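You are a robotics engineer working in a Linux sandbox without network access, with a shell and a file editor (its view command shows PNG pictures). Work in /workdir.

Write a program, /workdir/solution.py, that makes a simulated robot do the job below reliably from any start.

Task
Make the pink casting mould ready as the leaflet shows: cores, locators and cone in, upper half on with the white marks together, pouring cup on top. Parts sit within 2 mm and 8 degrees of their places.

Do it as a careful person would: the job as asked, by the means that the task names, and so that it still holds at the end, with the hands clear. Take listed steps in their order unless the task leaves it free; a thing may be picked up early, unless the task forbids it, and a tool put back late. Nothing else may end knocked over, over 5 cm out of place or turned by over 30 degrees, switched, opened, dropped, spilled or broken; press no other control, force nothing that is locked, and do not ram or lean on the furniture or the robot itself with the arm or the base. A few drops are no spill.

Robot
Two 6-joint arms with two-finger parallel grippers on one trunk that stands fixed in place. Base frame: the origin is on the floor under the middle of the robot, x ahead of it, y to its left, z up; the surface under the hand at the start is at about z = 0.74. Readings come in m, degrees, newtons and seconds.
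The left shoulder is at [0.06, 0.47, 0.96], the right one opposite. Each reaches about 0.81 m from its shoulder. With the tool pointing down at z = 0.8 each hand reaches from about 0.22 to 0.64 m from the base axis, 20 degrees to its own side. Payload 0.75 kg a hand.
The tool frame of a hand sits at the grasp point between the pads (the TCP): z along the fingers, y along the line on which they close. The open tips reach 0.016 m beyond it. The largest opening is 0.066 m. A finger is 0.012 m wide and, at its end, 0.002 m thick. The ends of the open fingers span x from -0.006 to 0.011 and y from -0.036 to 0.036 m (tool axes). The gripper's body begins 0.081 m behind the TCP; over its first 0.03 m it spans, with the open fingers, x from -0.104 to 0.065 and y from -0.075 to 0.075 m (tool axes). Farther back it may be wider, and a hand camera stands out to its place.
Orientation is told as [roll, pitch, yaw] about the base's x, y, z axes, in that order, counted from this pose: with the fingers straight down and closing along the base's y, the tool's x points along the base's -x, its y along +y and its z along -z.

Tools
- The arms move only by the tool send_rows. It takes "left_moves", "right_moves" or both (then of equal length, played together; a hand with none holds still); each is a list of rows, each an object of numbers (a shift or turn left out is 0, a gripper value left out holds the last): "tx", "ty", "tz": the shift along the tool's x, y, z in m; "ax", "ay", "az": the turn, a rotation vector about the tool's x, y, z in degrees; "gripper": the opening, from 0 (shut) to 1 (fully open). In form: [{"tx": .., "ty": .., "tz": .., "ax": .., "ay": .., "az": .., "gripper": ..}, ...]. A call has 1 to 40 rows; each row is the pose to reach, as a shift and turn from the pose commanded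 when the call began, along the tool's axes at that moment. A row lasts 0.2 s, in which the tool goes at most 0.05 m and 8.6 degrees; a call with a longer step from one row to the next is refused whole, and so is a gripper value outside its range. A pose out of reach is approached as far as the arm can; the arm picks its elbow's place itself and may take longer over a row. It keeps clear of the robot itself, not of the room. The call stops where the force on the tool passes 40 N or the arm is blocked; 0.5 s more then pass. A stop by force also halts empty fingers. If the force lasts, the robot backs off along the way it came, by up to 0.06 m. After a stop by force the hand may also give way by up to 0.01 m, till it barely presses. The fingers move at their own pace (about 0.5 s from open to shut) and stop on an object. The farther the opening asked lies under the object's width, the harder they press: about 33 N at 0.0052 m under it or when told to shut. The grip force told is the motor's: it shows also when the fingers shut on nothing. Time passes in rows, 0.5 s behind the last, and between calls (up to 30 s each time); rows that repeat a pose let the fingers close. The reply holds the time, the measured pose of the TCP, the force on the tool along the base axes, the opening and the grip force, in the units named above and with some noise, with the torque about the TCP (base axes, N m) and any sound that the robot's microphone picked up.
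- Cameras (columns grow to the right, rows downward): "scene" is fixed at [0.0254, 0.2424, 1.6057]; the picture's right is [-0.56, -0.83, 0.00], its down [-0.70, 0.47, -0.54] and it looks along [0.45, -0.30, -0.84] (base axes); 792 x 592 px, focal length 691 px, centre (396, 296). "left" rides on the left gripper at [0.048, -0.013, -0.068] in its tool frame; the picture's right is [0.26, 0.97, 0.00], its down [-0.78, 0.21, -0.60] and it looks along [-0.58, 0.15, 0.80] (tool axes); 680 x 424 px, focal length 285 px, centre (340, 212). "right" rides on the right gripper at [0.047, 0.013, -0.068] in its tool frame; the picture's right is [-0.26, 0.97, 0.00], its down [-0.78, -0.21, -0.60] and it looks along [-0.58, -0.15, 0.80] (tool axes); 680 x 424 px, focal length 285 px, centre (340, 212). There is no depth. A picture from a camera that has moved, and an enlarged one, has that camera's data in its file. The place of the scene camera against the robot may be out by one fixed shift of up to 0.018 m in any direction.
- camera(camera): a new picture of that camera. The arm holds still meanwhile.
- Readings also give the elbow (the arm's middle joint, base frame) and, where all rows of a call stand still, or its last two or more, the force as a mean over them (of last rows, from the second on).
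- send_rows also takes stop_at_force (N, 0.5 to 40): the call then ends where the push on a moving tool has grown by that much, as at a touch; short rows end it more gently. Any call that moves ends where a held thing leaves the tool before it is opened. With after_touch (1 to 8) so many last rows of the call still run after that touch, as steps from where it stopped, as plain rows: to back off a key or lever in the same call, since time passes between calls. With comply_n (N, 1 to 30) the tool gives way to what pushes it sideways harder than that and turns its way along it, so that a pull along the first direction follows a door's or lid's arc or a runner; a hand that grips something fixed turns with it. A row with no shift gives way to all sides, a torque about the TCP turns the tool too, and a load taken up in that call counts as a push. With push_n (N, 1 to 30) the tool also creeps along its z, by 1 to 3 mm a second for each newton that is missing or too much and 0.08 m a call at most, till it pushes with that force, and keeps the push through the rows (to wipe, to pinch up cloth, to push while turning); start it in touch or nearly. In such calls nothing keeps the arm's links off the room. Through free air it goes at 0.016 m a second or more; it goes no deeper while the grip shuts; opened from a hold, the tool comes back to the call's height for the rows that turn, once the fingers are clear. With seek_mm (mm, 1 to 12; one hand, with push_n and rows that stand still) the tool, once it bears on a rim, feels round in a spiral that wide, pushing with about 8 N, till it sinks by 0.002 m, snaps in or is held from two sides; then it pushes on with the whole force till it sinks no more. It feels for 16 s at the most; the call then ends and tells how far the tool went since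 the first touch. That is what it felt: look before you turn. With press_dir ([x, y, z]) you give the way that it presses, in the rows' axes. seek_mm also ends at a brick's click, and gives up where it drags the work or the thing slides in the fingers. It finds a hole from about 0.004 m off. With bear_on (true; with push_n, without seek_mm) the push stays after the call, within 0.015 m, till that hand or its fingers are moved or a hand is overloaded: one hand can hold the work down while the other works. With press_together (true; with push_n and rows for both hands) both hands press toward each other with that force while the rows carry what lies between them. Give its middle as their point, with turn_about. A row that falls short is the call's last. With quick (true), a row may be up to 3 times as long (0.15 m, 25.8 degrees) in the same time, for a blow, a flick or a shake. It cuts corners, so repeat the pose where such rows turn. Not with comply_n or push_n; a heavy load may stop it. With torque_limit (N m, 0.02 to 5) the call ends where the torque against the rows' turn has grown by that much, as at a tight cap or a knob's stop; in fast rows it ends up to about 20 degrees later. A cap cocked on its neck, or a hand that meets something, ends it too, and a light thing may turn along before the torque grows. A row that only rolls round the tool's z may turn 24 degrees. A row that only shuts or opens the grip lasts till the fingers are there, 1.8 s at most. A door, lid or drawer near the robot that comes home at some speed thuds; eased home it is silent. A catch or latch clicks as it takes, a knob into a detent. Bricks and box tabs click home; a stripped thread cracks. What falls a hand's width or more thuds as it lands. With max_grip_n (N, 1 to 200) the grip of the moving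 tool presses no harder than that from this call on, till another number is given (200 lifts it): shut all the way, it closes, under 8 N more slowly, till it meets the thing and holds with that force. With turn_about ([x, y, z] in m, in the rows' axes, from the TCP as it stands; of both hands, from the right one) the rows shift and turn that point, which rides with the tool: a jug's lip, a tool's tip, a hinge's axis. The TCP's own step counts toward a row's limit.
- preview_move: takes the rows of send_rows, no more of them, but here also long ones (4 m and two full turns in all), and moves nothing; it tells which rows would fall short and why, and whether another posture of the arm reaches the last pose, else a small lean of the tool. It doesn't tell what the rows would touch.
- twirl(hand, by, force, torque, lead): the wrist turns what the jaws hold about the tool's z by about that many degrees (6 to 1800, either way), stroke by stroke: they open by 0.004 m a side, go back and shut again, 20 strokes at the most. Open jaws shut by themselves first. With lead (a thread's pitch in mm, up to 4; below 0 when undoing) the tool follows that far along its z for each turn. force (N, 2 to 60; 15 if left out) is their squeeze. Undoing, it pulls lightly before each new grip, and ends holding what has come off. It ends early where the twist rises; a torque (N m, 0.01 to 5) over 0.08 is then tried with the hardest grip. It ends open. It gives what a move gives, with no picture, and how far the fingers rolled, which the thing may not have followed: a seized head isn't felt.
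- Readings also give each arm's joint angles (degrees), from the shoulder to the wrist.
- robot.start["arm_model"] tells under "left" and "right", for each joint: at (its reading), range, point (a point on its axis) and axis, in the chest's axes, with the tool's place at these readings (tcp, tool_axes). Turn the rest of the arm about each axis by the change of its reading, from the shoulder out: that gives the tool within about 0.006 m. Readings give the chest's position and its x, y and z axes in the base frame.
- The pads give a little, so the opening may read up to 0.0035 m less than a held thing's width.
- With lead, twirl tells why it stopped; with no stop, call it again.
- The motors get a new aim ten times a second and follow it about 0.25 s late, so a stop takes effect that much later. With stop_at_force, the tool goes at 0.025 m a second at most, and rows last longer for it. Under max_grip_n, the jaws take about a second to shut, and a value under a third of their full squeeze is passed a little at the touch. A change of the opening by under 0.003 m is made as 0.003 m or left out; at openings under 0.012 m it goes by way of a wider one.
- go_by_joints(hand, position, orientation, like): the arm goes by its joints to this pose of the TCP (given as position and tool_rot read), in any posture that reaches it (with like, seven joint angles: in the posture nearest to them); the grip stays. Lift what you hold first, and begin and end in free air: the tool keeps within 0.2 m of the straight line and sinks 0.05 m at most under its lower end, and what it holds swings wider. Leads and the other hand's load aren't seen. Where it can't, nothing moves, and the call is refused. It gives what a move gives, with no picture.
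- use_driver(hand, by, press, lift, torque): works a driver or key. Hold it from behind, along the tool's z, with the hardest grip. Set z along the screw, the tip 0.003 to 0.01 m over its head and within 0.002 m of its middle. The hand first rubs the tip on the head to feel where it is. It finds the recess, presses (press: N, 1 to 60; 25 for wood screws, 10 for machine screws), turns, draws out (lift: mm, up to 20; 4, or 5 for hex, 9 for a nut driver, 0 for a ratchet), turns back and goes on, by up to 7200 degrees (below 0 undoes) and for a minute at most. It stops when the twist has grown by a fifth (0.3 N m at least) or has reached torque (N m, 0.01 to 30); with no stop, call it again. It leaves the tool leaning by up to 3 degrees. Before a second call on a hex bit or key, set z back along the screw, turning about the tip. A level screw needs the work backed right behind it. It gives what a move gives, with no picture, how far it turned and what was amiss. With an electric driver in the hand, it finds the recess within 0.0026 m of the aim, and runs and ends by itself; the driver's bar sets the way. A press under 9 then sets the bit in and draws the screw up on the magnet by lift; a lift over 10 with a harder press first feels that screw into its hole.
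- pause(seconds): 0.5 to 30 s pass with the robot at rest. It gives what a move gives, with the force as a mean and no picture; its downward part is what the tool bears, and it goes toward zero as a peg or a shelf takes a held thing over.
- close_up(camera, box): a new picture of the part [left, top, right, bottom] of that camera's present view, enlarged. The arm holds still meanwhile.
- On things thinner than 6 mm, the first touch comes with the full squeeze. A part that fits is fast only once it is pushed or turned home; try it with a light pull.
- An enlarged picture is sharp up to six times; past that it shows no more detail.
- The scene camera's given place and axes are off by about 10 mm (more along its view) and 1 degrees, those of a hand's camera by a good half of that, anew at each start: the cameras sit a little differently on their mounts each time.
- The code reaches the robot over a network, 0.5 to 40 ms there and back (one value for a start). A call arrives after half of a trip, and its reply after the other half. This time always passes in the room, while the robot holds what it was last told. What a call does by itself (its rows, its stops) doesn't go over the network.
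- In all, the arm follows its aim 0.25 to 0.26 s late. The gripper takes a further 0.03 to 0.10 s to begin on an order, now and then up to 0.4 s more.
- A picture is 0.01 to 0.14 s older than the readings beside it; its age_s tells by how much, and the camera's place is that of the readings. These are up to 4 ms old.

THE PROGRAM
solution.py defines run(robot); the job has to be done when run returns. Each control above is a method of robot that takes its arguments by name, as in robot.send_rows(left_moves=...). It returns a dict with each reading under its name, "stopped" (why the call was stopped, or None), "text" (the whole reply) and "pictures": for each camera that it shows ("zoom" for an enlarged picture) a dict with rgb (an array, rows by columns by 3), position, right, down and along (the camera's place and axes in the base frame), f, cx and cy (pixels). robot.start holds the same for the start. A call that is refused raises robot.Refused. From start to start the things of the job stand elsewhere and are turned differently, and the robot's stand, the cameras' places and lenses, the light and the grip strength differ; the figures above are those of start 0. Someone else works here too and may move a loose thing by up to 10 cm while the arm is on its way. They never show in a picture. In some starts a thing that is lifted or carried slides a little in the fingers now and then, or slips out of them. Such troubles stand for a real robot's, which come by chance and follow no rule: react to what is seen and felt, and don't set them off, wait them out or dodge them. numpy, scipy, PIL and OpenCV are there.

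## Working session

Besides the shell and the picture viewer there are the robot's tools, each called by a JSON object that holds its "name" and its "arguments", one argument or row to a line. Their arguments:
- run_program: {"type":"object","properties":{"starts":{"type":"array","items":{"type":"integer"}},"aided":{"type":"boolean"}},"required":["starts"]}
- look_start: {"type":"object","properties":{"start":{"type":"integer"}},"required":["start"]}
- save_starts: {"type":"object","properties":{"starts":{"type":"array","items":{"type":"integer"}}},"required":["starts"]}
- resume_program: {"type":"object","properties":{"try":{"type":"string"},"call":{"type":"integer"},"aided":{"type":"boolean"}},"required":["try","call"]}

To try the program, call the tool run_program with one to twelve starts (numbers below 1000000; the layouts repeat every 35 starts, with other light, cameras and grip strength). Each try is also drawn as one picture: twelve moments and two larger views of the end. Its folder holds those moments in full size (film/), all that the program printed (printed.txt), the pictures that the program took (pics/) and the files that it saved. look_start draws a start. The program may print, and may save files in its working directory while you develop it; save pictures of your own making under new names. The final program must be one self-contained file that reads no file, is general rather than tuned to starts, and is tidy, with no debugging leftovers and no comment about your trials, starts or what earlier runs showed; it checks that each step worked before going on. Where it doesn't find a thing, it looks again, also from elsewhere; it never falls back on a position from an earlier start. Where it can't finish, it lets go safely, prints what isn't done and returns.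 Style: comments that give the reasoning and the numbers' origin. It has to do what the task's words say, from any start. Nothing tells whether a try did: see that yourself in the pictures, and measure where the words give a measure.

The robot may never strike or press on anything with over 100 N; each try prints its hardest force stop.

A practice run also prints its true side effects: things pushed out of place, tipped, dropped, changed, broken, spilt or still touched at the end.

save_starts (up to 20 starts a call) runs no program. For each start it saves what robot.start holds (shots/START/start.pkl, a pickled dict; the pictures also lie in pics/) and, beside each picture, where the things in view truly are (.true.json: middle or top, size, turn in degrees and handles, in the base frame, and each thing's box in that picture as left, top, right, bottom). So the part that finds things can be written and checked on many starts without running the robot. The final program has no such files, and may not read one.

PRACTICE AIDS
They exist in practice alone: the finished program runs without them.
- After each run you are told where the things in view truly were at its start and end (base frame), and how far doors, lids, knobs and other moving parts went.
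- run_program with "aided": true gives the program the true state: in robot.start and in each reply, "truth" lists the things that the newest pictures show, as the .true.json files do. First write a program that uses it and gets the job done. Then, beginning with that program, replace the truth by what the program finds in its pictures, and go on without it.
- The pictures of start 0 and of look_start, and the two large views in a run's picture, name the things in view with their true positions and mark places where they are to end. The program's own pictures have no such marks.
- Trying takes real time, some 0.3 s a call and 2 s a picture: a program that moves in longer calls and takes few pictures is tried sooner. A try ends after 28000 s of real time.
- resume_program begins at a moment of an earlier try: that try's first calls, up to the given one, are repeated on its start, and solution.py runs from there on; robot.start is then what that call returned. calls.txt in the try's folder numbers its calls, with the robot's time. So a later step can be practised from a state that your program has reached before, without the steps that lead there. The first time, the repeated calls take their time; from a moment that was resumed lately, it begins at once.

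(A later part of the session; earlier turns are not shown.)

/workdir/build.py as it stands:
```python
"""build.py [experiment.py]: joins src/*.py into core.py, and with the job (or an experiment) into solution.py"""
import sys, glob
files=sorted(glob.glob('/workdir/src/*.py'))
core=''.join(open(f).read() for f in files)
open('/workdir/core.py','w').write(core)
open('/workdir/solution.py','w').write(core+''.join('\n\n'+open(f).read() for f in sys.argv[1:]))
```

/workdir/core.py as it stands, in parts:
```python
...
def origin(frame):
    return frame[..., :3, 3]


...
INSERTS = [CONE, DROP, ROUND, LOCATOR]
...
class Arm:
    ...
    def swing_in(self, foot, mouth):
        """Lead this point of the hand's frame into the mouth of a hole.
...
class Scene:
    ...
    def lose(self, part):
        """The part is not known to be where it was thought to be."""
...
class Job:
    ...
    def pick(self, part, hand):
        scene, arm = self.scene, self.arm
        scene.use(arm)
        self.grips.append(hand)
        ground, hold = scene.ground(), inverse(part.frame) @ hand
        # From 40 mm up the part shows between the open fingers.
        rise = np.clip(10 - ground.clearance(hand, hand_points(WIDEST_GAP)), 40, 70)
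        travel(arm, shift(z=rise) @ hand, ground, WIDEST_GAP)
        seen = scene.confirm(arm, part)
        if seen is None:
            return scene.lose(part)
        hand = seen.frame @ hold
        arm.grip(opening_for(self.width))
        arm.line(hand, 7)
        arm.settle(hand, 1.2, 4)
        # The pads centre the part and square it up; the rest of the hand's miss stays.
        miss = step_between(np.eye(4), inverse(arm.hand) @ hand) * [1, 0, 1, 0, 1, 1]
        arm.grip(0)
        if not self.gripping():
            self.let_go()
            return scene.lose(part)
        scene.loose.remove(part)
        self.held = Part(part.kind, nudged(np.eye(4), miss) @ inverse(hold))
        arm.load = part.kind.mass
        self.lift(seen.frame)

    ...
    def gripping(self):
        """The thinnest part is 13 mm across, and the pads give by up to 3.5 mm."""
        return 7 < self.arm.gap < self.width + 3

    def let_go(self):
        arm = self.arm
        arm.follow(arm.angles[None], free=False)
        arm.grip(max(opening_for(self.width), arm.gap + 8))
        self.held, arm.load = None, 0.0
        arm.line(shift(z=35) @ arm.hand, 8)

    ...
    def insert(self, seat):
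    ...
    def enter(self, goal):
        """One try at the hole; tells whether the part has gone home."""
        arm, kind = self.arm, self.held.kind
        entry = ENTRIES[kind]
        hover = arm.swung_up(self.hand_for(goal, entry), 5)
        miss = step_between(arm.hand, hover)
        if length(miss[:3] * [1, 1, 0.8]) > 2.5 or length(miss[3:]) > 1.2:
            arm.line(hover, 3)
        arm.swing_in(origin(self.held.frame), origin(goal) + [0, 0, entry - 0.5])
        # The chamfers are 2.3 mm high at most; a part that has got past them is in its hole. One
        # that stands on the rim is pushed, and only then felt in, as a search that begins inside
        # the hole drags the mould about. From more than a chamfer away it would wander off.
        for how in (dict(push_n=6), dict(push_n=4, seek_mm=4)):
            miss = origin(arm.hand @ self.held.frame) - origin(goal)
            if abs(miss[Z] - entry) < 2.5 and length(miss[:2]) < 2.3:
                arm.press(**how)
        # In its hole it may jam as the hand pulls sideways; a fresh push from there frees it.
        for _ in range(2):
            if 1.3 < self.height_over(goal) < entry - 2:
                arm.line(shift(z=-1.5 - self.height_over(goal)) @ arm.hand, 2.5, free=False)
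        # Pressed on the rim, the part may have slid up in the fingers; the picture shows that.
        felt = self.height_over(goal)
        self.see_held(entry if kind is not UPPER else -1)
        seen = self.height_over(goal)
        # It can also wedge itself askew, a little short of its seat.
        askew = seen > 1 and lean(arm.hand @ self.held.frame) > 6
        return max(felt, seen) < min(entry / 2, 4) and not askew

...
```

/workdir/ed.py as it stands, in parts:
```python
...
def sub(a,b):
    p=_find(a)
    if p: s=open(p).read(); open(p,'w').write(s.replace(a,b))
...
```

```bash
cd /workdir && cat src/d_arm.py
```

```text
# ---------------------------------------------------------------------------
# Calibration. The hands truly lie some millimetres and degrees from where they
# are read, so each sight of the lower half corrects a model of the arm (a Kalman
# filter): a shift of its base, an offset of each joint, and one of the hand.
# ---------------------------------------------------------------------------

# The hand's frame lies between the fingertips, which the robot's description puts here.
TIPS_FROM_TCP = shift(3, 0, 16.5)
# How far each term may be off: together "some millimetres and 2 to 6 degrees", as described.
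ARM_DOUBT = [5, 5, 5, 1, 1.5, 1.5, 3, 3, 1, 1, 1, 1, 1, 5]
MOULD_DOUBT = [300, 300, 90]


class Calibration:
    """The state holds 14 numbers for each arm, then x, y and heading of the lower half."""

    def __init__(self):
        self.state = np.zeros(31)
        self.doubt = np.diag(np.array(ARM_DOUBT * 2 + MOULD_DOUBT, float)**2)

    @staticmethod
    def terms(side, state):
        own = state[..., :14] if side == "left" else state[..., 14:28]
        offsets = np.concatenate([own[..., 3:8], 0 * own[..., :1]], -1)
        return shift_to(own[..., :3]), offsets, TIPS_FROM_TCP @ nudged(np.eye(4), own[..., 8:])

    def hand(self, side, angles, state=None):
        base, offsets, tips = self.terms(side, self.state if state is None else state)
        return base @ tcp_of(side, angles + offsets) @ tips

    def angles(self, side, hand):
        base, offsets, tips = self.terms(side, self.state)
        return angles_of(side, inverse(base) @ hand @ inverse(tips)) - offsets

    def mould(self, state=None):
        x, y, turn = (self.state if state is None else state)[..., 28:].T
        return shift(x, y, MOULD_TOP) @ about(Z, turn)

    def release_mould(self, frame):
        """The lower half may have moved: start its place afresh from this frame."""
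        self.state[28:] = [*origin(frame)[:2], heading(frame[:3, X])]
        self.doubt[28:], self.doubt[:, 28:] = 0, 0
        self.doubt[28:, 28:] = np.diag(np.array(MOULD_DOUBT, float)**2)

    def learn(self, side, angles, mould, spread):
        """Take in a sight of the lower half; False if it can't have stayed where it was."""
        seen = inverse(self.hand(side, angles)) @ mould
        # The arm is not quite rigid: 0.4 mm and 0.15 degrees are left over in any such model.
        loose = 0.4 + 0.002 * length(origin(seen))
        noise = 0.3 * spread + np.diag([loose**2] * 3 + [0.15**2] * 3)
        state = self.state
        for _ in range(3):
            tried = state + np.vstack([np.zeros(31), 0.01 * np.eye(31)])
            misses = step_between(self.mould(tried), self.hand(side, angles, tried) @ seen)
            slopes = (misses[1:] - misses[0]).T / 0.01
            miss = misses[0] + slopes @ (self.state - state)
            weight = np.linalg.inv(slopes @ self.doubt @ slopes.T + noise)
            gain = self.doubt @ slopes.T @ weight
            state = self.state - gain @ miss
        # Six terms of noise add up to about 6; 45 is far beyond chance.
        if miss @ weight @ miss > 45:
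            return False
        self.state, self.doubt = state, self.doubt - gain @ slopes @ self.doubt
        self.doubt[:28, :28] += np.diag((0.01 * np.array(ARM_DOUBT * 2))**2)
        return True


# ---------------------------------------------------------------------------
# Moving an arm
# ---------------------------------------------------------------------------

WIDEST_GAP = 66.0
# The scatter of a reading of the TCP, and that of an angle which is rounded to 0.1 degrees.
TCP_NOISE, ROUNDING_NOISE = [0.08, 0.08, 0.08, 0.05, 0.05, 0.05], 0.03
# A soft joint with friction rests short of its command by so many degrees:
#   a + b * own + c * load + way * (d + e * |own + load / 2|) + ripple.
# own and load are the torques of the arm's weight and of what it holds, and way is the sign of its
# last motion. These values are typical of the difference between command and reading; each move
# refines them.
USUAL_LAG = [[0.0, 0.00, 0.00, 0.15, 0.00, 0],
             [-0.4, -0.16, -0.28, 0.20, 0.14, 0],
             [0.0, -0.10, -0.28, 0.15, 0.08, 0],
             [0.0, -0.70, -0.80, 0.15, 0.00, 0],
             [0.0, -0.70, -0.80, 0.22, 0.00, 0],
             [0.0, 0.00, 0.00, 0.22, 0.00, 0]]
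LAG_DOUBT = [0.2, 0.05, 0.08, 0.1, 0.03, 0.2]
# Steps under these angles, about 0.2 mm at the fingertips, are lost in the friction.
STILL = np.array([0.025, 0.04, 0.05, 0.05, 0.05, 0.2])
SHOULDER = np.eye(6)[1]
# Weights for a fine correction, in mm2 to the square degree: the wrist is to do most of it.
RELUCTANCE = [4, 0, 2, 0.05, 0.05, 1000]


class Blocked(Exception):
    """The arm was stopped on its way."""


class FellShort(Blocked):
    """The robot would not take the arm all the way."""


def usual_mount(side):
    """The hand camera's place in the hand's frame, as the robot's description gives it."""
    sign = 1 if side == "left" else -1
    right, along = unit(np.array([[0.256 * sign, 0.967, 0], [-0.576, 0.153 * sign, 0.803]]))
    down = unit(np.cross(along, right))
    axes = np.stack([np.cross(down, along), down, along], -1)
    return inverse(TIPS_FROM_TCP) @ frame_of([47.3, -12.6 * sign, -68], axes)


class Arm:
    def __init__(self, robot, side, calibration):
        self.robot, self.side, self.calibration = robot, side, calibration
        self.mount = usual_mount(side)
        self.lag = np.array(USUAL_LAG, float)
        self.lag_doubt = np.tile(np.diag(LAG_DOUBT)**2, (6, 1, 1))
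        self.way = np.zeros(6)
        self.load = 0.0
        self.read(robot.start)
        self.aim = self.angles

    def read(self, reply):
        """The joint readings are rounded to 0.1 degrees; the finer TCP reading refines them."""
        side, self.reply = self.side, reply
        self.gap = 1000 * reply[f"{side}_finger_gap"]
        turn = Rotation.from_euler("xyz", reply[f"{side}_tool_rot"], degrees=True).as_matrix()
        tcp = frame_of(1000 * np.array(reply[f"{side}_position"]), turn) @ FINGERS_DOWN
        # The third of the seven readings is a blank, and the elbow's is 90 at a right angle.
        angles = np.delete(reply[f"{side}_joint angles"], 2) - [0, 0, 90, 0, 0, 0]
        angles = angles * JOINT_SIGNS[side]
        near = tcp_of(side, angles + np.vstack([np.zeros(6), 0.01 * np.eye(6)]))
        misses = step_between(tcp, near) / TCP_NOISE
        slopes = (misses[1:] - misses[0]) / 0.01
        certainty = slopes @ slopes.T + np.eye(6) / ROUNDING_NOISE**2
        self.angles = angles - np.linalg.solve(certainty, slopes @ misses[0])

    @property
    def hand(self):
        return self.calibration.hand(self.side, self.angles)

    def angles_for(self, hand):
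        return self.calibration.angles(self.side, hand)

    def restate_aim(self):
        """Command the aim absolutely, since rows only shift a command that can't be read."""
        tcp = tcp_of(self.side, self.aim) @ inverse(FINGERS_DOWN)
        turn = Rotation.from_matrix(tcp[:3, :3]).as_euler("xyz", degrees=True)
        try:
            self.read(self.robot.go_by_joints(
                hand=self.side, position=(origin(tcp) / 1000).tolist(), orientation=turn.tolist(),
                like=self.reply[f"{self.side}_joint angles"]))
        except self.robot.Refused:
            self.aim = self.aim_for(self.angles, self.way)
        else:
            self.check_stop()

    def check_stop(self):
        """After a stop the robot takes the measured pose for its command."""
        if self.reply["stopped"]:
            self.aim = self.angles
            raise Blocked(self.reply["stopped"])

    def lag_terms(self, angles, way):
        own = gravity_torques(self.side, angles, 0.0)
        load, one = gravity_torques(self.side, angles, self.load) - own, np.ones_like(own)
        return np.stack([one, own, load, way * one, way * abs(own + load / 2), one], -1)

    def aim_for(self, angles, way):
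        return angles + (self.lag_terms(angles, way) * self.lag).sum(-1)

    def forget_ripple(self, steps):
        """The friction's ripple is local: what is known of it fades over some degrees of travel."""
        kept = np.exp(-abs(steps).sum(0) / 5 - 0.1)
        self.lag[:, -1] *= kept
        self.lag_doubt[:, -1] *= kept[:, None]
        self.lag_doubt[:, :, -1] *= kept[:, None]
        self.lag_doubt[:, -1, -1] += (1 - kept**2) * LAG_DOUBT[-1]**2

    def learn_lag(self, moved):
        terms = self.lag_terms(self.angles, self.way)
        misses = self.aim - self.aim_for(self.angles, self.way)
        # A joint that stuck tells something only if it was pulled harder than thought needed.
        telling = (moved * self.way > 0.05) | (misses * self.way > 0)
        for joint in np.flatnonzero(telling & (abs(misses).max() < 2.5)):
            doubt, term = self.lag_doubt[joint], terms[joint]
            gain = doubt @ term / (term @ doubt @ term + 0.1**2)
            self.lag[joint] += gain * misses[joint].clip(-0.8, 0.8)
            doubt -= np.outer(gain, term @ doubt)

    def send(self, aims, gap=None):
        """Command these joint angles one after the other, in rows within the robot's limits."""
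        rows = []
        # A row may go 50 mm and 8.6 degrees; a way that is straight in the joints is a bit longer.
        for start, end in zip([self.aim, *aims], aims):
            step = step_between(tcp_of(self.side, start), tcp_of(self.side, end))
            count = int(max(length(step[:3]) / 44, length(step[3:]) / 7.6)) + 1
            rows += list(np.linspace(start, end, count + 1)[1:])
        # 20 rows turn the tool by less than half a turn, which keeps their rotation vectors unique.
        for first in range(0, len(rows), 20):
            part = np.array(rows[first:first + 20])
            tools = inverse(tcp_of(self.side, self.aim)) @ tcp_of(self.side, part)
            steps = step_between(np.eye(4), tools) / [1000, 1000, 1000, 1, 1, 1]
            moves = [dict(zip(("tx", "ty", "tz", "ax", "ay", "az"), row)) for row in steps.tolist()]
            if gap is not None:
                moves[0]["gripper"] = float(np.clip(gap / WIDEST_GAP, 0, 1))
            self.read(self.robot.send_rows(**{f"{self.side}_moves": moves}))
            self.aim = part[-1]
            self.check_stop()
            # A row that falls short ends its call, and the command stays where it has got to.
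            if "out of reach" in self.reply["text"]:
                self.aim = self.aim_for(self.angles, self.way)
                self.restate_aim()
                if abs(self.aim - rows[-1]).max() > 2:
                    raise FellShort
                return

    def follow(self, path, gap=None, free=True):
        """Go along these joint angles, with each command ahead of its joint by the lag.

        A joint that is to stay is commanded to the middle of its friction, where it sticks.
        """
        before = self.angles
        steps = np.diff(np.vstack([before, path]), axis=0)
        ways = np.sign(steps) * (abs(steps).sum(0) > STILL)
        self.way = ways[-1]
        self.forget_ripple(steps)
        aims = self.aim_for(path, ways)
        self.send([*aims, aims[-1]], gap)
        if free:
            self.learn_lag(self.angles - before)

    def slopes(self, point):
        """How far this point of the hand's frame goes for a degree of each joint."""
        near = self.calibration.hand(self.side, self.angles + 0.01 * np.eye(6))
        return (carry(near, point[None])[:, 0] - carry(self.hand, point[None])).T / 0.01

    def settle(self, hand, tolerance, tries):
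        """Correct till the fingertips are within the tolerance sideways, twice that in height."""
        for _ in range(tries):
            miss = origin(hand) - origin(self.hand)
            if length(miss * [1, 1, 0.5]) < tolerance:
                return
            # The three big joints alone make up for a small error of the wrist.
            slopes = self.slopes(np.zeros(3))[:, :3]
            step = np.linalg.solve(slopes.T @ slopes + 0.05 * np.eye(3), slopes.T @ miss)
            self.follow((self.angles + np.r_[step, 0, 0, 0])[None])

    def straight(self, start, end, pace):
        """Joint angles along the straight way between two poses of the hand, `pace` mm apart."""
        step = step_between(start, end)
        count = int(max(length(step[:3]) / pace, length(step[3:]) / 5)) + 1
        return self.angles_for(nudged(start, np.linspace(0, 1, count + 1)[1:, None] * step))

    def line(self, hand, pace, free=True):
        self.follow(self.straight(self.hand, hand, pace), free=free)

    def swung_up(self, hand, height):
        """The pose from which the shoulder alone lowers the hand by so much into this one."""
        reach = length((origin(hand) - SHOULDERS[self.side])[:2])
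        angles = self.angles_for(hand) - np.degrees(height / reach) * SHOULDER
        return self.calibration.hand(self.side, angles)

    def swing_in(self, foot, mouth):
        """Lead this point of the hand's frame into the mouth of a hole.

        Joints that start together break loose at different times, which throws the hand a
        millimetre or two off its line. So the light wrist joints take aim first, and then the
        shoulder alone swings the point 4 mm deep into the hole.
        """
        for tries_left in range(3, -1, -1):
            slopes, miss = self.slopes(foot), mouth - carry(self.hand, foot[None])[0]
            step = np.linalg.solve(slopes.T @ slopes + np.diag(RELUCTANCE), slopes.T @ miss)
            swing = step * SHOULDER
            if length(slopes @ swing - miss) < 0.45 or not tries_left:
                break
            self.follow((self.angles + step - swing)[None])
        sink = -SHOULDER / slopes[Z, 1]
        self.follow(self.angles + np.linspace(0.25, 1, 4)[:, None] * (swing + 4 * sink), free=False)
        # The shoulder may have stuck short, or a chamfer may need a firmer push.
        if carry(self.hand, foot[None])[0, Z] > mouth[Z] - 2.3:
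            self.send([self.aim + 3 * sink] * 2)

    def press(self, **how):
        """Let the robot push straight down by itself. It tells the end of a search as a stop."""
        self.send([self.aim_for(self.angles + 0.2 * SHOULDER, SHOULDER)])
        down = DOWN @ tcp_of(self.side, self.aim)[:3, :3]
        moves = {f"{self.side}_moves": [{}] * 4}
        self.read(self.robot.send_rows(**moves, press_dir=down.tolist(), **how))
        self.aim = self.aim_for(self.angles, SHOULDER)
        self.restate_aim()

    def grip(self, gap):
        self.send([self.aim], gap)

    def view_from(self, hand, picture=None):
        """What the camera sees with the hand in this pose, the fingers masked."""
        view = View(picture or self.robot.start["pictures"][self.side], hand @ self.mount)
        for side in (-1, 1):
            corners = carry(hand, finger(side, self.gap, 75).reshape(-1, 3))
            view.hide(corners, 0.8 * view.scale(origin(hand)))
        return view

    def picture(self, point=None, size=None):
        """A new view; with a point, enlarged to `size` mm around it."""
        if point is None:
            reply = self.robot.camera(camera=self.side)
            return self.view_from(self.hand, reply["pictures"][self.side])
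        whole = self.view_from(self.hand)
        frame = np.array(whole.free.shape[::-1], float)
        half = frame / 2 * np.clip(size * whole.scale(point) / frame[1], 1 / 6, 1)
        middle = np.clip(whole.pixels(point), half, frame - half)
        box = np.r_[middle - half, middle + half].clip(0, np.tile(frame, 2))
        reply = self.robot.close_up(camera=self.side, box=box.tolist())
        return self.view_from(self.hand, reply["pictures"]["zoom"])

    def find_mount(self):
        """Find the open fingertips in the hand's own picture, which tells where the camera sits.

        Gives how well their silhouettes fit, and that mount.
        """
        view = self.picture(origin(self.hand), 80)
        view.place, view.free[:] = usual_mount(self.side), 1
        tips = Assembly([Solid(finger(side, self.gap, 16), 0.8) for side in (-1, 1)])
        bright = view.rgb.max(-1).clip(55, 100).astype(float)

        def likeness(frame):
            shares = []
            for side in (-1, 1):
                whole, tip = (carry(frame, finger(side, self.gap, back).reshape(-1, 3))
                              for back in (75, 1))
                near = view.cover(tip, 5 * view.scale(origin(frame))) > 0
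                shares.append(correlation(bright[near], 1.0 - view.cover(whole)[near]))
            return np.mean(shares)

        frames = [fit_solid(tips, shift(x, y, z), [view], np.eye(6)[:3] * 3, 2)[0]
                  for x, y, z in zip(*grid([-8, 0, 8], [-8, 0, 8], [-8, 0, 8]))]
        fits = [fit_solid(tips, frame, [view], np.diag([1, 1, 1, 0.4, 0.4, 0.4]), 5, 0.6)
                for frame in sorted(frames, key=likeness)[-6:]]
        frame, _ = max(fits, key=lambda fit: fit[1] + likeness(fit[0]))
        return likeness(frame), inverse(frame) @ view.place
```

```bash
cd /workdir && cat exp/dbg.py && cat ed.py && head -5 runs/032_start100/calls.txt | cut -c1-200 && ls runs/032_start100
```

```text
import pickle, time, traceback, functools
np.set_printoptions(precision=1,suppress=True,linewidth=200)
REC=[]; MOVES=[]; G=dict(n=0,truth=[],off=np.zeros(3)); LOG=open('log.txt','w',buffering=1)
KN={'drop core':DROP,'round core':ROUND,'domed locator':LOCATOR,'spreader cone':CONE,'upper mould half':UPPER,'pouring cup':CUP}
def log(*a): print('%4d'%G['n'],*a,file=LOG)
def say(*a):
    log(*a); G['said']=G.get('said',0)+1
    if G['said']<8 or a[0].startswith(('END','Trace','OUT')): print(G['n'],' '.join(map(str,a))[:(900 if a[0].startswith('Trace') else 90)])
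BUDGET=1100
class OutOfCalls(Exception): pass
class Spy:
    def __init__(s,r):
        s.r=r; s.start=dict(r.start); s.Refused=r.Refused; P=s.start['pictures']=dict(r.start.get('pictures') or {})
        for c in ('left','right'):
            if c not in P: P[c]=r.camera(camera=c)['pictures'][c]
    def __getattr__(s,n):
        f=getattr(s.r,n)
        def g(**k):
            try: r=f(**k)
            except s.r.Refused as e: say('REFUSED',n,e); raise
            G['n']+=1
            if G['n']>BUDGET: raise OutOfCalls()
            if r.get('stopped'): (log if 'push_n' in k else say)('STOPPED',n,r['stopped'])
            extra=[l for l in r.get('text','').split('\n') if n in('send_rows','go_by_joints') and not l.startswith(('clock','left_','right_','chest','left joints allow','right joints allow')) and 'stops so far' not in l]
            if extra: log('TEXT',extra)
            if 'truth' in r and r.get('pictures'): G['truth']=r['truth']
            return r
        return g
def wrap(owner,name):
    def deco(f):
        old=getattr(owner,name) if owner else globals()[name]
        def new(*a,**k): return f(old,*a,**k)
        setattr(owner,name,new) if owner else globals().__setitem__(name,new)
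    return deco
def true_of(part):
    T=[t for t in G['truth'] if KN.get(t['name']) is part.kind]
    for t in G['truth']:
        if t['name']=='lower mould half' and 'offset' not in G and G['job'].scene.bench.board is not None: G['offset']=origin(G['job'].scene.mould)-np.array(t['centre'])*1000-[0,0,10]
    if not T: return ''
    t=min(T,key=lambda t:length(np.array(t['centre'])*1000-part.middle))
    return 'TRUE %s t%s'%(np.array(t['centre'])*1000+G.get('offset',0)-part.middle,t['tilt'])
def desc(p): return '%s %s lean %.0f'%(p.kind.name,p.middle.round(),lean(p.frame))
@wrap(Arm,'picture')
def _(old,s,*a):
    v=old(s,*a); n=G['n']; cv2.imwrite(f'x_{n}.jpg',v.rgb[...,::-1],[cv2.IMWRITE_JPEG_QUALITY,95,cv2.IMWRITE_JPEG_SAMPLING_FACTOR,cv2.IMWRITE_JPEG_SAMPLING_FACTOR_444])
    REC.append(dict(name=n,f=v.focal,cx=v.middle[0]+.5,cy=v.middle[1]+.5,place=v.place,hand=s.hand,gap=s.gap,side=s.side,angles=s.angles,truth=G['truth'],fits=[],mould=s.calibration.mould())); v.rec=REC[-1]; return v
@wrap(Arm,'follow')
def _(old,s,path,*a,**k):
    b=s.angles; old(s,path,*a,**k); MOVES.append(dict(n=G['n'],side=s.side,before=b,goal=path[-1],aim=s.aim,got=s.angles,way=s.way,load=s.load,force=s.reply[s.side+'_wrist_force'],free=k.get('free',True)))
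@wrap(None,'travel')
def _(old,arm,hand,*a,**k):
    n=G['n']; G['trav']=[]; old(arm,hand,*a,**k); e=step_between(hand,arm.hand)
    if G['trav'] and (G['trav'][0]>45 or length(e[:3])>8): log('  travel top +%.0f miss'%G['trav'][0],e[:3],G['n']-n)
@wrap(Arm,'follow')
def _(old,s,path,*a,**k):
    z=origin(s.calibration.hand(s.side,np.vstack([s.angles,path])))[:,2]; G.setdefault('trav',[]).append(z.max()-max(z[0],z[-1])); old(s,path,*a,**k)
@wrap(Arm,'restate_aim')
def _(old,s): (say if G['n']>2 and not G.get('seeking') else log)('restate',s.side,s.aim-s.angles); old(s)
@wrap(Arm,'find_mount')
def _(old,s): r=old(s); log('mount',s.side,'%.2f'%r[0],step_between(usual_mount(s.side),r[1])); return r
@wrap(Calibration,'learn')
def _(old,s,side,angles,m,sp):
    e=step_between(s.mould(),m); r=old(s,side,angles,m,sp); (log if r else say)('  learn',side,e,r); return r
@wrap(Scene,'sight_mould')
def _(old,s,a,v):
    r=old(s,a,v); v.rec['seen']=r if r is None else inverse(v.place)@r
    if r is None: log('  mould not seen')
    return r
@wrap(Scene,'survey')
def _(old,s,p,*a):
    log('survey',len(p),a); old(s,p,*a); m={k.name:s.missing(k) for k in LEAFLET_ORDER if s.missing(k)}; (say if m else log)('missing',m)
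    if 'scene' not in G: G['scene']=1; pickle.dump((s.calibration.state,s.bench.fixed.astype(np.float16),np.packbits(s.bench.bare),s.bench.board,[(p.kind.name,p.frame) for p in s.loose]),open('scene.pkl','wb'))
@wrap(Scene,'examine')
def _(old,s,p): log('examine',p); old(s,p)
@wrap(None,'recognise')
def _(old,P,p,g):
    r=old(P,p,g); log('  recognise',r[0] and desc(Part(*r[:2])),'%.2f'%r[2],r[0] and true_of(Part(*r[:2])))
    for q in P:
        if r[0]: q.view.rec['fits'].append((r[0].name,inverse(q.view.place)@r[1]))
    return r
@wrap(None,'fit_solid')
def _(old,solid,frame,views,*a):
    r=old(solid,frame,views,*a); G.setdefault('fits',[]).append((r,frame,views)); del G['fits'][:-3]; return r
def note_fit(kind,frame,view): view.rec['fits'].append((kind.name,inverse(view.place)@frame))
@wrap(Scene,'confirm')
def _(old,s,a,p):
    r=old(s,a,p); (f,sc),_,V=G['fits'][-1]; note_fit(p.kind,f,V[0]); (log if r else say)('  confirm',p.kind.name,'%.2f'%sc,r is not None,step_between(p.frame,f),true_of(Part(p.kind,f))); return r
@wrap(Scene,'lose')
def _(old,s,p): (log if p.kind in(UPPER,CUP) else say)('LOSE',desc(p)); old(s,p)
@wrap(Job,'pick')
def _(old,s,p,h):
    log('PICK',desc(p),s.arm.side,'tilt %.0f'%(180-lean(h)),'camdown' if h[2,0]<0 else 'camup','roll %.0f'%np.degrees(np.arcsin(h[2,1])),'width %.1f'%s.width,'PINCH' if s.stages is None else ''); old(s,p,h); log('  gap',s.arm.gap)
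@wrap(Job,'see_held')
def _(old,s,*a):
    b=s.held; r=old(s,*a); m=shift_to(b.kind.middle); note_fit(b.kind,s.arm.hand@s.held.frame,G['fits'][-1][2][0])
    log('  held %.2f %.2f %.2f'%tuple(x[0][1] for x in G['fits'][-3:]),step_between(b.frame@m,s.held.frame@m),'gap %.1f'%s.arm.gap,true_of(s.held.carried_by(s.arm.hand))); return r
@wrap(Job,'gripping')
def _(old,s):
    r=old(s)
    if not r: say('NO GRIP gap %.1f'%s.arm.gap)
    return r
@wrap(Job,'can_put')
def _(old,s,g):
    r=old(s,g)
    if not r: say('CANNOT PUT')
    return r
@wrap(Arm,'press')
def _(old,s,**k):
    a=s.hand; t=s.reply['clock']; G['seeking']=1; G['tries']+=.1 if 'seek_mm' in k else .01; old(s,**k); G['seeking']=0; log('  seek' if 'seek_mm' in k else '  push',step_between(a,s.hand),'dt %.0f'%(s.reply['clock']-t))
@wrap(Job,'lift')
def _(old,s,f):
    a=s.arm.hand; n=G['n']; tq=gravity_torques(s.arm.side,s.arm.angles,s.arm.load)[1]; old(s,f)
    if s.arm.load or G['n']-n>1: log('  lift tq %.1f'%tq,step_between(a,s.arm.hand),G['n']-n)
@wrap(Job,'carry_over')
def _(old,s,g,h):
    old(s,g,h); log('  carried',step_between(s.hand_for(g,h),s.arm.hand),'tq %.1f'%gravity_torques(s.arm.side,s.arm.angles,s.arm.load)[1])
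@wrap(Arm,'swing_in')
def _(old,s,foot,mouth):
    n=G['n']; a=carry(s.hand,foot[None])[0]-mouth; old(s,foot,mouth); log('  swing from',a,'calls',G['n']-n,'to',carry(s.hand,foot[None])[0]-mouth+[0,0,ENTRIES[G['job'].held.kind]-.5])
@wrap(Job,'enter')
def _(old,s,g):
    G['tries']+=1; b=s.held; r=old(s,g); T=true_of(s.held.carried_by(s.arm.hand))
    log('  down',r,step_between(g,s.arm.hand@b.frame)[:3],step_between(g,s.arm.hand@s.held.frame),s.arm.reply[s.arm.side+'_wrist_force'],T); return r
@wrap(None,'fit_aslant')
def _(old,solid,p,h,t,V):
    f,sc=old(solid,p,h,t,V); k=UPPER if solid is UPPER.solid else CUP; log('  upper' if k is UPPER else '  cup aslant',origin(f),'lean %.1f score %.2f'%(lean(f),sc),true_of(Part(k,f)))
    for v in V: note_fit(k,f,v)
    return f,sc
@wrap(Scene,'sight_closed_mould')
def _(old,s,v):
    m=s.mould; r=old(s,v); (f,sc)=max((x[0] for x in G['fits'][-2:] if x[2][0] is v),key=lambda x:x[1]); log('  closed %.2f'%sc,step_between(m,f)[:3]); note_fit(UPPER,f,v); return r
@wrap(Scene,'inspect')
def _(old,s): log('inspect'); G['insp']=1; r=old(s); G['insp']=0; log('inspected',r,len(s.seated)); return r
@wrap(Job,'set_down')
def _(old,s,g): log('SET DOWN',desc(Part(s.held.kind,g)),'tilt %.0f'%(180-lean(s.hand_for(g,0)))); r=old(s,g); log('  at',step_between(g,r.frame)); return r
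@wrap(Job,'set_aside')
def _(old,s): say('ASIDE',s.held.kind.name); return old(s)
@wrap(Job,'insert')
def _(old,s,seat):
    h=s.hand_for(s.scene.mould@seat,0); log('INSERT',s.held.kind.name,origin(seat),'tilt %.0f'%(180-lean(h)),'camdown' if h[2,0]<0 else 'camup'); G['tries']=0; k=s.held.kind; old(s,seat); G.setdefault('all',[]).append(k.name[0]+'%g'%G['tries'])
@wrap(Arm,'settle')
def _(old,s,h,*a): e=step_between(h,s.hand); n=G['n']; old(s,h,*a); log('  settle',e[:3],'->',step_between(h,s.hand),G['n']-n)
@wrap(None,'is_seated')
def _(old,p,V):
    r=old(p,V); (a,_,_),(b,_,_)=G['fits'][-2:]
    for v in V: note_fit(p.kind,a[0],v)
    (log if r or G.get('insp') else say)('  seated',p.kind.name,r,'%.2f %.2f'%(a[1],b[1]),'%.1f %.1f'%(p.misfit(a[0]),p.misfit(b[0])),true_of(p.carried_by(G['job'].scene.mould))); return r
@wrap(Job,'__init__')
def _(old,s,r): G['job']=s; old(s,r)
@wrap(None,'run')
def _(old,robot):
    t=time.time(); c=time.process_time()
    try: old(Spy(robot))
    except OutOfCalls: say('OUT OF CALLS')
    except Exception: say(traceback.format_exc())
    pickle.dump(dict(rec=REC,moves=MOVES),open('rec.pkl','wb'))
    say('END %.0fs cpu %.0fs pics %d'%(time.time()-t,time.process_time()-c,len(REC)),*G.get('all',[]))
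import glob
def _find(a):
    fs=[f for f in glob.glob('/workdir/src/*.py')+['/workdir/exp/dbg.py']*0 if a in open(f).read()]
    if len(fs)!=1 or open(fs[0]).read().count(a)!=1: print('!!! NO UNIQUE MATCH',fs,repr(a[:90])); return None
    return fs[0]
def sub(a,b):
    p=_find(a)
    if p: s=open(p).read(); open(p,'w').write(s.replace(a,b))
def between(a,b,new):
    p=_find(a)
    if p:
        s=open(p).read(); i=s.index(a)
        if b and b not in s[i+1:]: print('!!! NO END',b); return
        j=s.index(b,i+1) if b else len(s); open(p,'w').write(s[:i]+new+s[j:])
1 0.8 s go_by_joints
2 1.5 s go_by_joints
3 1.5 s close_up
4 1.8 s close_up
5 4.8 s send_rows
calls.txt
film
film.png
pics
printed.txt
solution.py
```

```bash
cd /workdir && sed -n 1,60p src/a_geometry.py && cat src/f_plan.py
```

```text
"""Make the pink casting mould ready, in the leaflet's order: the cone, four drop cores, four round
cores and three locators into the lower half, then the upper half, then the pouring cup.

The holes leave well under a millimetre of play, while the hands lie several millimetres and degrees
from where they are read. So all is measured with the hand cameras: each arm is calibrated on the
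lower half's engraving, and before a part goes in, one camera measures both it and its hole. Parts
may be moved or slip, so every step ends with a check, and what has gone missing is searched for.
"""

import copy

import cv2
import numpy as np
from scipy.spatial.transform import Rotation

# ---------------------------------------------------------------------------
# Frames. Lengths are in millimetres and angles in degrees. A frame is a 4 x 4
# matrix; the helpers also take whole arrays of them.
# ---------------------------------------------------------------------------

X, Y, Z = range(3)
DOWN = np.array([0, 0, -1.0])


def shift(x=0.0, y=0.0, z=0.0):
    x, y, z = np.broadcast_arrays(x, y, z)
    frame = np.tile(np.eye(4), x.shape + (1, 1))
    frame[..., :3, 3] = np.stack([x, y, z], -1)
    return frame


def shift_to(point):
    return shift(*np.moveaxis(np.asarray(point, float), -1, 0))


def about(axis, degrees):
    angle = np.radians(degrees)
    frame = np.tile(np.eye(4), angle.shape + (1, 1))
    a, b = (axis + 1) % 3, (axis + 2) % 3
    frame[..., a, a] = frame[..., b, b] = np.cos(angle)
    frame[..., b, a] = np.sin(angle)
    frame[..., a, b] = -np.sin(angle)
    return frame


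def frame_of(point, axes):
    frame = shift_to(point)
    frame[..., :3, :3] = axes
    return frame


def origin(frame):
    return frame[..., :3, 3]


def inverse(frame):
    axes = np.swapaxes(frame[..., :3, :3], -1, -2)
    return frame_of(-(axes @ frame[..., :3, 3:])[..., 0], axes)




# ---------------------------------------------------------------------------
# Planning. A part goes from one pose to another if one arm can hold it in the
# same way at both. Where it can't go straight to its seat (it lies on its side,
# or only the other arm reaches the seat), it is set down and taken anew.
# ---------------------------------------------------------------------------

REGRASP_COST = 6.0


class Holds:
    """The ways to hold a kind of part: hand frames in the part's frame."""

    def __init__(self, kind):
        yaws, pitches = grid(np.arange(0, 360, 10.0), np.arange(-180, 180, 5.0))
        hands = hand_frame([0, 0, kind.grip_height], yaws, pitches)
        self.costs = np.zeros(len(hands))
        if kind is UPPER:
            # The camera sees the white mark between the fingers up to 40 degrees to either side.
            self.costs = np.select([abs(pitches) > 40, abs(wrapped(yaws)) > 30], [np.inf, 1.5])
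        # Holds of a round part that differ only in yaw are the same hold.
        self.groups = np.arange(len(hands)) if kind.keyed else np.arange(len(hands)) % 72
        self.on_tip = np.zeros(len(hands), bool)
        if kind is DROP:
            # Its facets lie flat on the pads at 10 and 30 degrees; beyond, a pad meets the tip.
            askew = abs(wrapped(2 * yaws)) / 2
            self.on_tip = askew > 30
            self.costs = np.select([self.on_tip, askew % 20 == 0], [2.0, 0.4], askew / 100)
            # Taken by its two ends it can be rolled to a side on which it is easier to take.
            sides, rolls = grid([-90.0, 90.0], np.arange(0, 360, 10.0))
            ends = shift(-1.5, 0, 11) @ about(Z, rolls) @ about(X, sides)
            hands = np.concatenate([hands, ends])
            self.costs = np.r_[self.costs, np.zeros(len(ends))]
            self.on_tip = np.r_[self.on_tip, np.zeros(len(ends), bool)]
            self.groups = np.arange(len(hands))
        gripped = kind.solid.corners[kind.solid.corners[:, Z] > 30 * (kind is UPPER) - 1]
        across = carry(inverse(hands), gripped)[..., Y]
        self.widths = np.ptp(across, axis=1)
        # The tips reach 2.5 mm past the part's axis, so that the pads bear on it, not their ends.
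        self.hands = hands @ shift(0, (across.max(1) + across.min(1)) / 2, 2.5)


HOLDS = {kind: Holds(kind) for kind in LEAFLET_ORDER}


def opening_for(width):
    """5.5 mm a side is well over the hand's miss, and still fits between the seated parts."""
    return np.minimum(width + 11, WIDEST_GAP)


def pose_costs(arm, hands, gap, ground, slack):
    """How awkward these poses of the hand are; infinite where out of reach or too near a thing."""
    tilts = 180 - lean(hands)
    costs = strain(arm.angles_for(hands), slack) + (tilts / 35)**2 + (hands[:, Z, Y] / 0.2)**2
    good = np.flatnonzero(np.isfinite(costs))
    costs[good] += strain(arm.angles_for(shift(z=35) @ hands[good]), min(slack, 0)) / 4
    points = hand_points(gap)
    tips = points[:, Z] > -20
    for chunk in np.array_split(good, len(good) // 2000 + 1):
        placed = carry(hands[chunk], points)
        room = placed[..., Z] - ground.at(placed)
        body = room[:, ~tips].min(1, initial=99)
        blocked = (room[:, tips].min(1, initial=99) < slack / 2 - 1.5) | (body < 3 + slack)
        costs[chunk] += np.where(blocked, np.inf, ((22 - body).clip(0) / 10)**2)
    return costs


def overload(arm, kind, hands):
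    """A cost for a heavy part far out: at about 11 N m the shoulder holds it but can't lift it."""
    if not kind.mass:
        return 0.0
    torque = gravity_torques(arm.side, arm.angles_for(hands), kind.mass)[..., 1]
    return ((torque - 10.3).clip(0) / 0.5)**2


def graded_costs(arm, hands, widths, ground, slack):
    """The pose costs for hands that are each opened for a grip of its own width."""
    costs, gaps = np.zeros(len(hands)), 2 * np.round(opening_for(widths) / 2)
    for gap in np.unique(gaps):
        costs[gaps == gap] = pose_costs(arm, hands[gaps == gap], gap, ground, slack)
    return costs


def hold_costs(arm, kind, frames, ground):
    """The cost of each hold at each of these poses of the part."""
    holds = HOLDS[kind]
    up = frames[:, Z, :3]
    # Leaning more, the gripper's body or the lower finger would touch the bench.
    usable = ((up @ holds.hands[:, :3, Z].T < -np.cos(np.radians(53))) & np.isfinite(holds.costs)
              & (abs(up @ holds.hands[:, :3, Y].T) < np.sin(np.radians(22))))
    # A pad can take a drop core's tip only if that points well up from the table.
    usable &= ~holds.on_tip | (up[:, [X]] < -0.3) | (abs(up[:, [Z]]) > 0.9)
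    which, how = np.nonzero(usable)
    costs = np.full(usable.shape, np.inf, np.float32)
    # 3 mm and degrees are kept in hand, as the part will not sit quite as planned.
    hands = frames[which] @ holds.hands[how]
    costs[which, how] = (graded_costs(arm, hands, holds.widths[how], ground, 3)
                         + overload(arm, kind, hands))
    return costs + holds.costs


def by_group(kind, costs):
    return costs if kind.keyed else costs.reshape(len(costs), -1, 72).min(1)


def variants(kind, frame):
    """The frames that describe the same pose; a round part is spun so that its y is level."""
    if not kind.keyed:
        frame = frame @ about(Z, heading(-frame[Z, :3]))
    return np.array([frame, kind.flipped(frame)] if kind.two_ended else [frame])


def wariness(hands, tried):
    """A cost for poses of the hand that are like those of grips that have come to nothing."""
    costs = np.zeros(hands.shape[:-2])
    for hand in tried:
        # Scaled so that a turn of 20 degrees counts as much as a shift of 25 mm.
        costs += 2 * np.exp(-(((hands - hand) * [2, 2, 2, 0.04])**2).sum((-1, -2)))
    return costs


def plan_transfer(arms, kind, frame, seats, spots, ground, tried):
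    """The first step of the cheapest way to one of the seats, or None.

    Gives the arm, the hand's pose, the grip's width, the part's frame as it is meant to be held,
    the poses at which to put it (the seats first) and the cost that is left from each.
    """
    starts = variants(kind, frame)
    hands = starts[:, None] @ HOLDS[kind].hands
    # An overload counts more where the part has to be lifted.
    takes = [hold_costs(arm, kind, starts, ground) + wariness(hands, tried)
             + 3 * overload(arm, kind, hands) for arm in arms]
    targets, left = np.array(seats), np.zeros(len(seats))
    puts = [by_group(kind, hold_costs(arm, kind, targets, ground)) for arm in arms]

    def onward():
        return [(put + left[:, None]).min(0) for put in puts]

    def totals():
        return np.array([take + rest[HOLDS[kind].groups] for take, rest in zip(takes, onward())])

    # Ways with a stop are only worked out while they might be cheaper than the best so far.
    for number, (tip, spin) in enumerate(kind.rests):
        if totals().min() < REGRASP_COST * (2.5 if number else 1) or tip == 180 or not len(spots):
            break
        yaws = np.arange(0, 360, 30.0) if tip or kind.keyed else np.zeros(1)
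        spot, yaw = grid(np.arange(len(spots)), yaws)
        stages = kind.resting(spots[spot], yaw, tip, spin)
        puts = [np.vstack([put, by_group(kind, hold_costs(arm, kind, stages, ground))])
                for arm, put in zip(arms, puts)]
        targets, left = np.concatenate([targets, stages]), np.r_[left, np.full(len(stages), np.inf)]
        for _ in range(3):
            via = np.min([(put + rest).min(1) for put, rest in zip(puts, onward())], 0)
            left = np.minimum(left, via + REGRASP_COST)
    costs = totals()
    if not np.isfinite(costs.min()):
        return None
    arm, start, hold = np.unravel_index(costs.argmin(), costs.shape)
    return arms[arm], hands[start, hold], HOLDS[kind].widths[hold], starts[start], targets, left


def plan_pinch(arms, kind, frame, ground, tried):
    """A hold, square or not, on a part that no proper one reaches: arm, hand and width, or None.

    It serves to bring the part nearer. At need it uses up the margins for ground and joints.
    """
    point = carry(frame, np.array([kind.middle if kind.two_ended else [0, 0, kind.grip_height]]))[0]
    yaws, pitches, rolls, aside, up = np.random.default_rng(len(tried)).uniform(-1, 1, (5, 60000))
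    # Cubed, most of the rolls and shifts are slight; the largest still leave a pad on the part.
    hands = (shift(z=3 * abs(up**3)) @ hand_frame(point, 180 * yaws, 60 * pitches)
             @ about(X, 22 * rolls**3) @ shift(4 * aside**3))
    closing = hands[:, :3, Y]
    across = kind.solid.corners @ (closing @ frame[:3, :3]).T
    across += ((origin(frame) - origin(hands)) * closing).sum(1)
    widths = np.ptp(across, axis=0)
    hands = hands @ shift(0, (across.max(0) + across.min(0)) / 2, 2.5)
    extra = 4 * (abs(closing @ frame[:3, Z]) + up**6 + aside**6) + wariness(hands, tried)
    for slack in (2, -1, -4):
        costs = np.array([graded_costs(arm, hands, widths, ground, slack) + extra for arm in arms])
        costs[:, widths > WIDEST_GAP - 5] = np.inf
        arm, best = np.unravel_index(costs.argmin(), costs.shape)
        if np.isfinite(costs[arm, best]):
            return arms[arm], hands[best], widths[best]
    return None


def put_costs(arm, hands, ground, slack=0):
    """The pose costs for a hand that puts a part down; it may lean up to 58 degrees for that."""
    usable = (lean(hands) > 122 + slack) & (abs(hands[:, Z, Y]) < np.sin(np.radians(28 - slack)))
    costs = np.full(len(hands), np.inf)
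    costs[usable] = pose_costs(arm, hands[usable], opening_for(arm.gap), ground, slack)
    return costs + abs(arm.angles_for(hands) - arm.angles).max(1, initial=0) / 400


def plan_put(arm, kind, held, targets, left, ground):
    """The best target for the part as it truly sits in the hand: its number and pose, or None."""
    spins = about(Z, np.zeros(1) if kind.keyed else np.arange(0, 360, 5.0))
    which, spin = grid(np.flatnonzero(np.isfinite(left)), np.arange(len(spins)))
    frames = targets[which] @ spins[spin]
    hands = frames @ inverse(held)
    costs = put_costs(arm, hands, ground) + overload(arm, kind, hands) + left[which]
    if not np.isfinite(costs).any():
        return None
    return which[costs.argmin()], frames[costs.argmin()]
```

```bash
cd /workdir && cat > /tmp/e1.py <<'EOF'
import sys; sys.path.insert(0,'/workdir')
from ed import *
sub('''    def learn(self, side, angles, mould, spread):''','''    def loosen_mould(self):
        """A part that is pushed in can drag the lower half along by about a chamfer's width."""
        self.doubt[28:, 28:] += np.diag([2.0, 2.0, 2.0])**2

    def learn(self, side, angles, mould, spread):''')
sub('''        arm.swing_in(origin(self.held.frame), origin(goal) + [0, 0, entry - 0.5])
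''','''        if kind in INSERTS:
            self.scene.calibration.loosen_mould()
        arm.swing_in(origin(self.held.frame), origin(goal) + [0, 0, entry - 0.5])
''')
sub('''        if seen is None:
            return scene.lose(part)
''','''        if seen is None:
            print(f"The {part.kind.name} is not where it was seen; looking for it.")
            return scene.lose(part)
''')
sub('''        if not self.gripping():
            self.let_go()
            return scene.lose(part)
''','''        if not self.gripping():
            print(f"The fingers have missed the {part.kind.name}; looking for it.")
            self.let_go()
            return scene.lose(part)
''')
sub('''        if not self.gripping():
            part, self.held, arm.load''','''        if not self.gripping():
            print(f"The {kind.name} has slipped out of the fingers; looking for it.")
            part, self.held, arm.load''')
EOF
python /tmp/e1.py && python build.py exp/dbg.py && grep -n "name" src/c_wparts.py | head -20; grep -n "Kind(" src/*.py
```

```text
src/b_shapes.py:143:CONE = Kind("cone", Turned([(12, 0), (13, 1), (13, 13.9), (2, 24)]),
src/b_shapes.py:145:DROP = Kind("drop core", Solid([DROP_SECTION * size + [0, 0, height]
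src/b_shapes.py:149:ROUND = Kind("round core", Turned([(5.6, 0), (7, 2.3), (7, 19.7), (5.6, 22)]),
src/b_shapes.py:151:LOCATOR = Kind("locator", Turned([(6, 0), (6.95, 1), *DOME]),
src/b_shapes.py:153:UPPER = Kind("upper half",
src/b_shapes.py:156:CUP = Kind("pouring cup", Turned([(10.8, 0), (11.8, 1), (11.8, 14), (16, 14.01), (16, 16), (26, 36),
```

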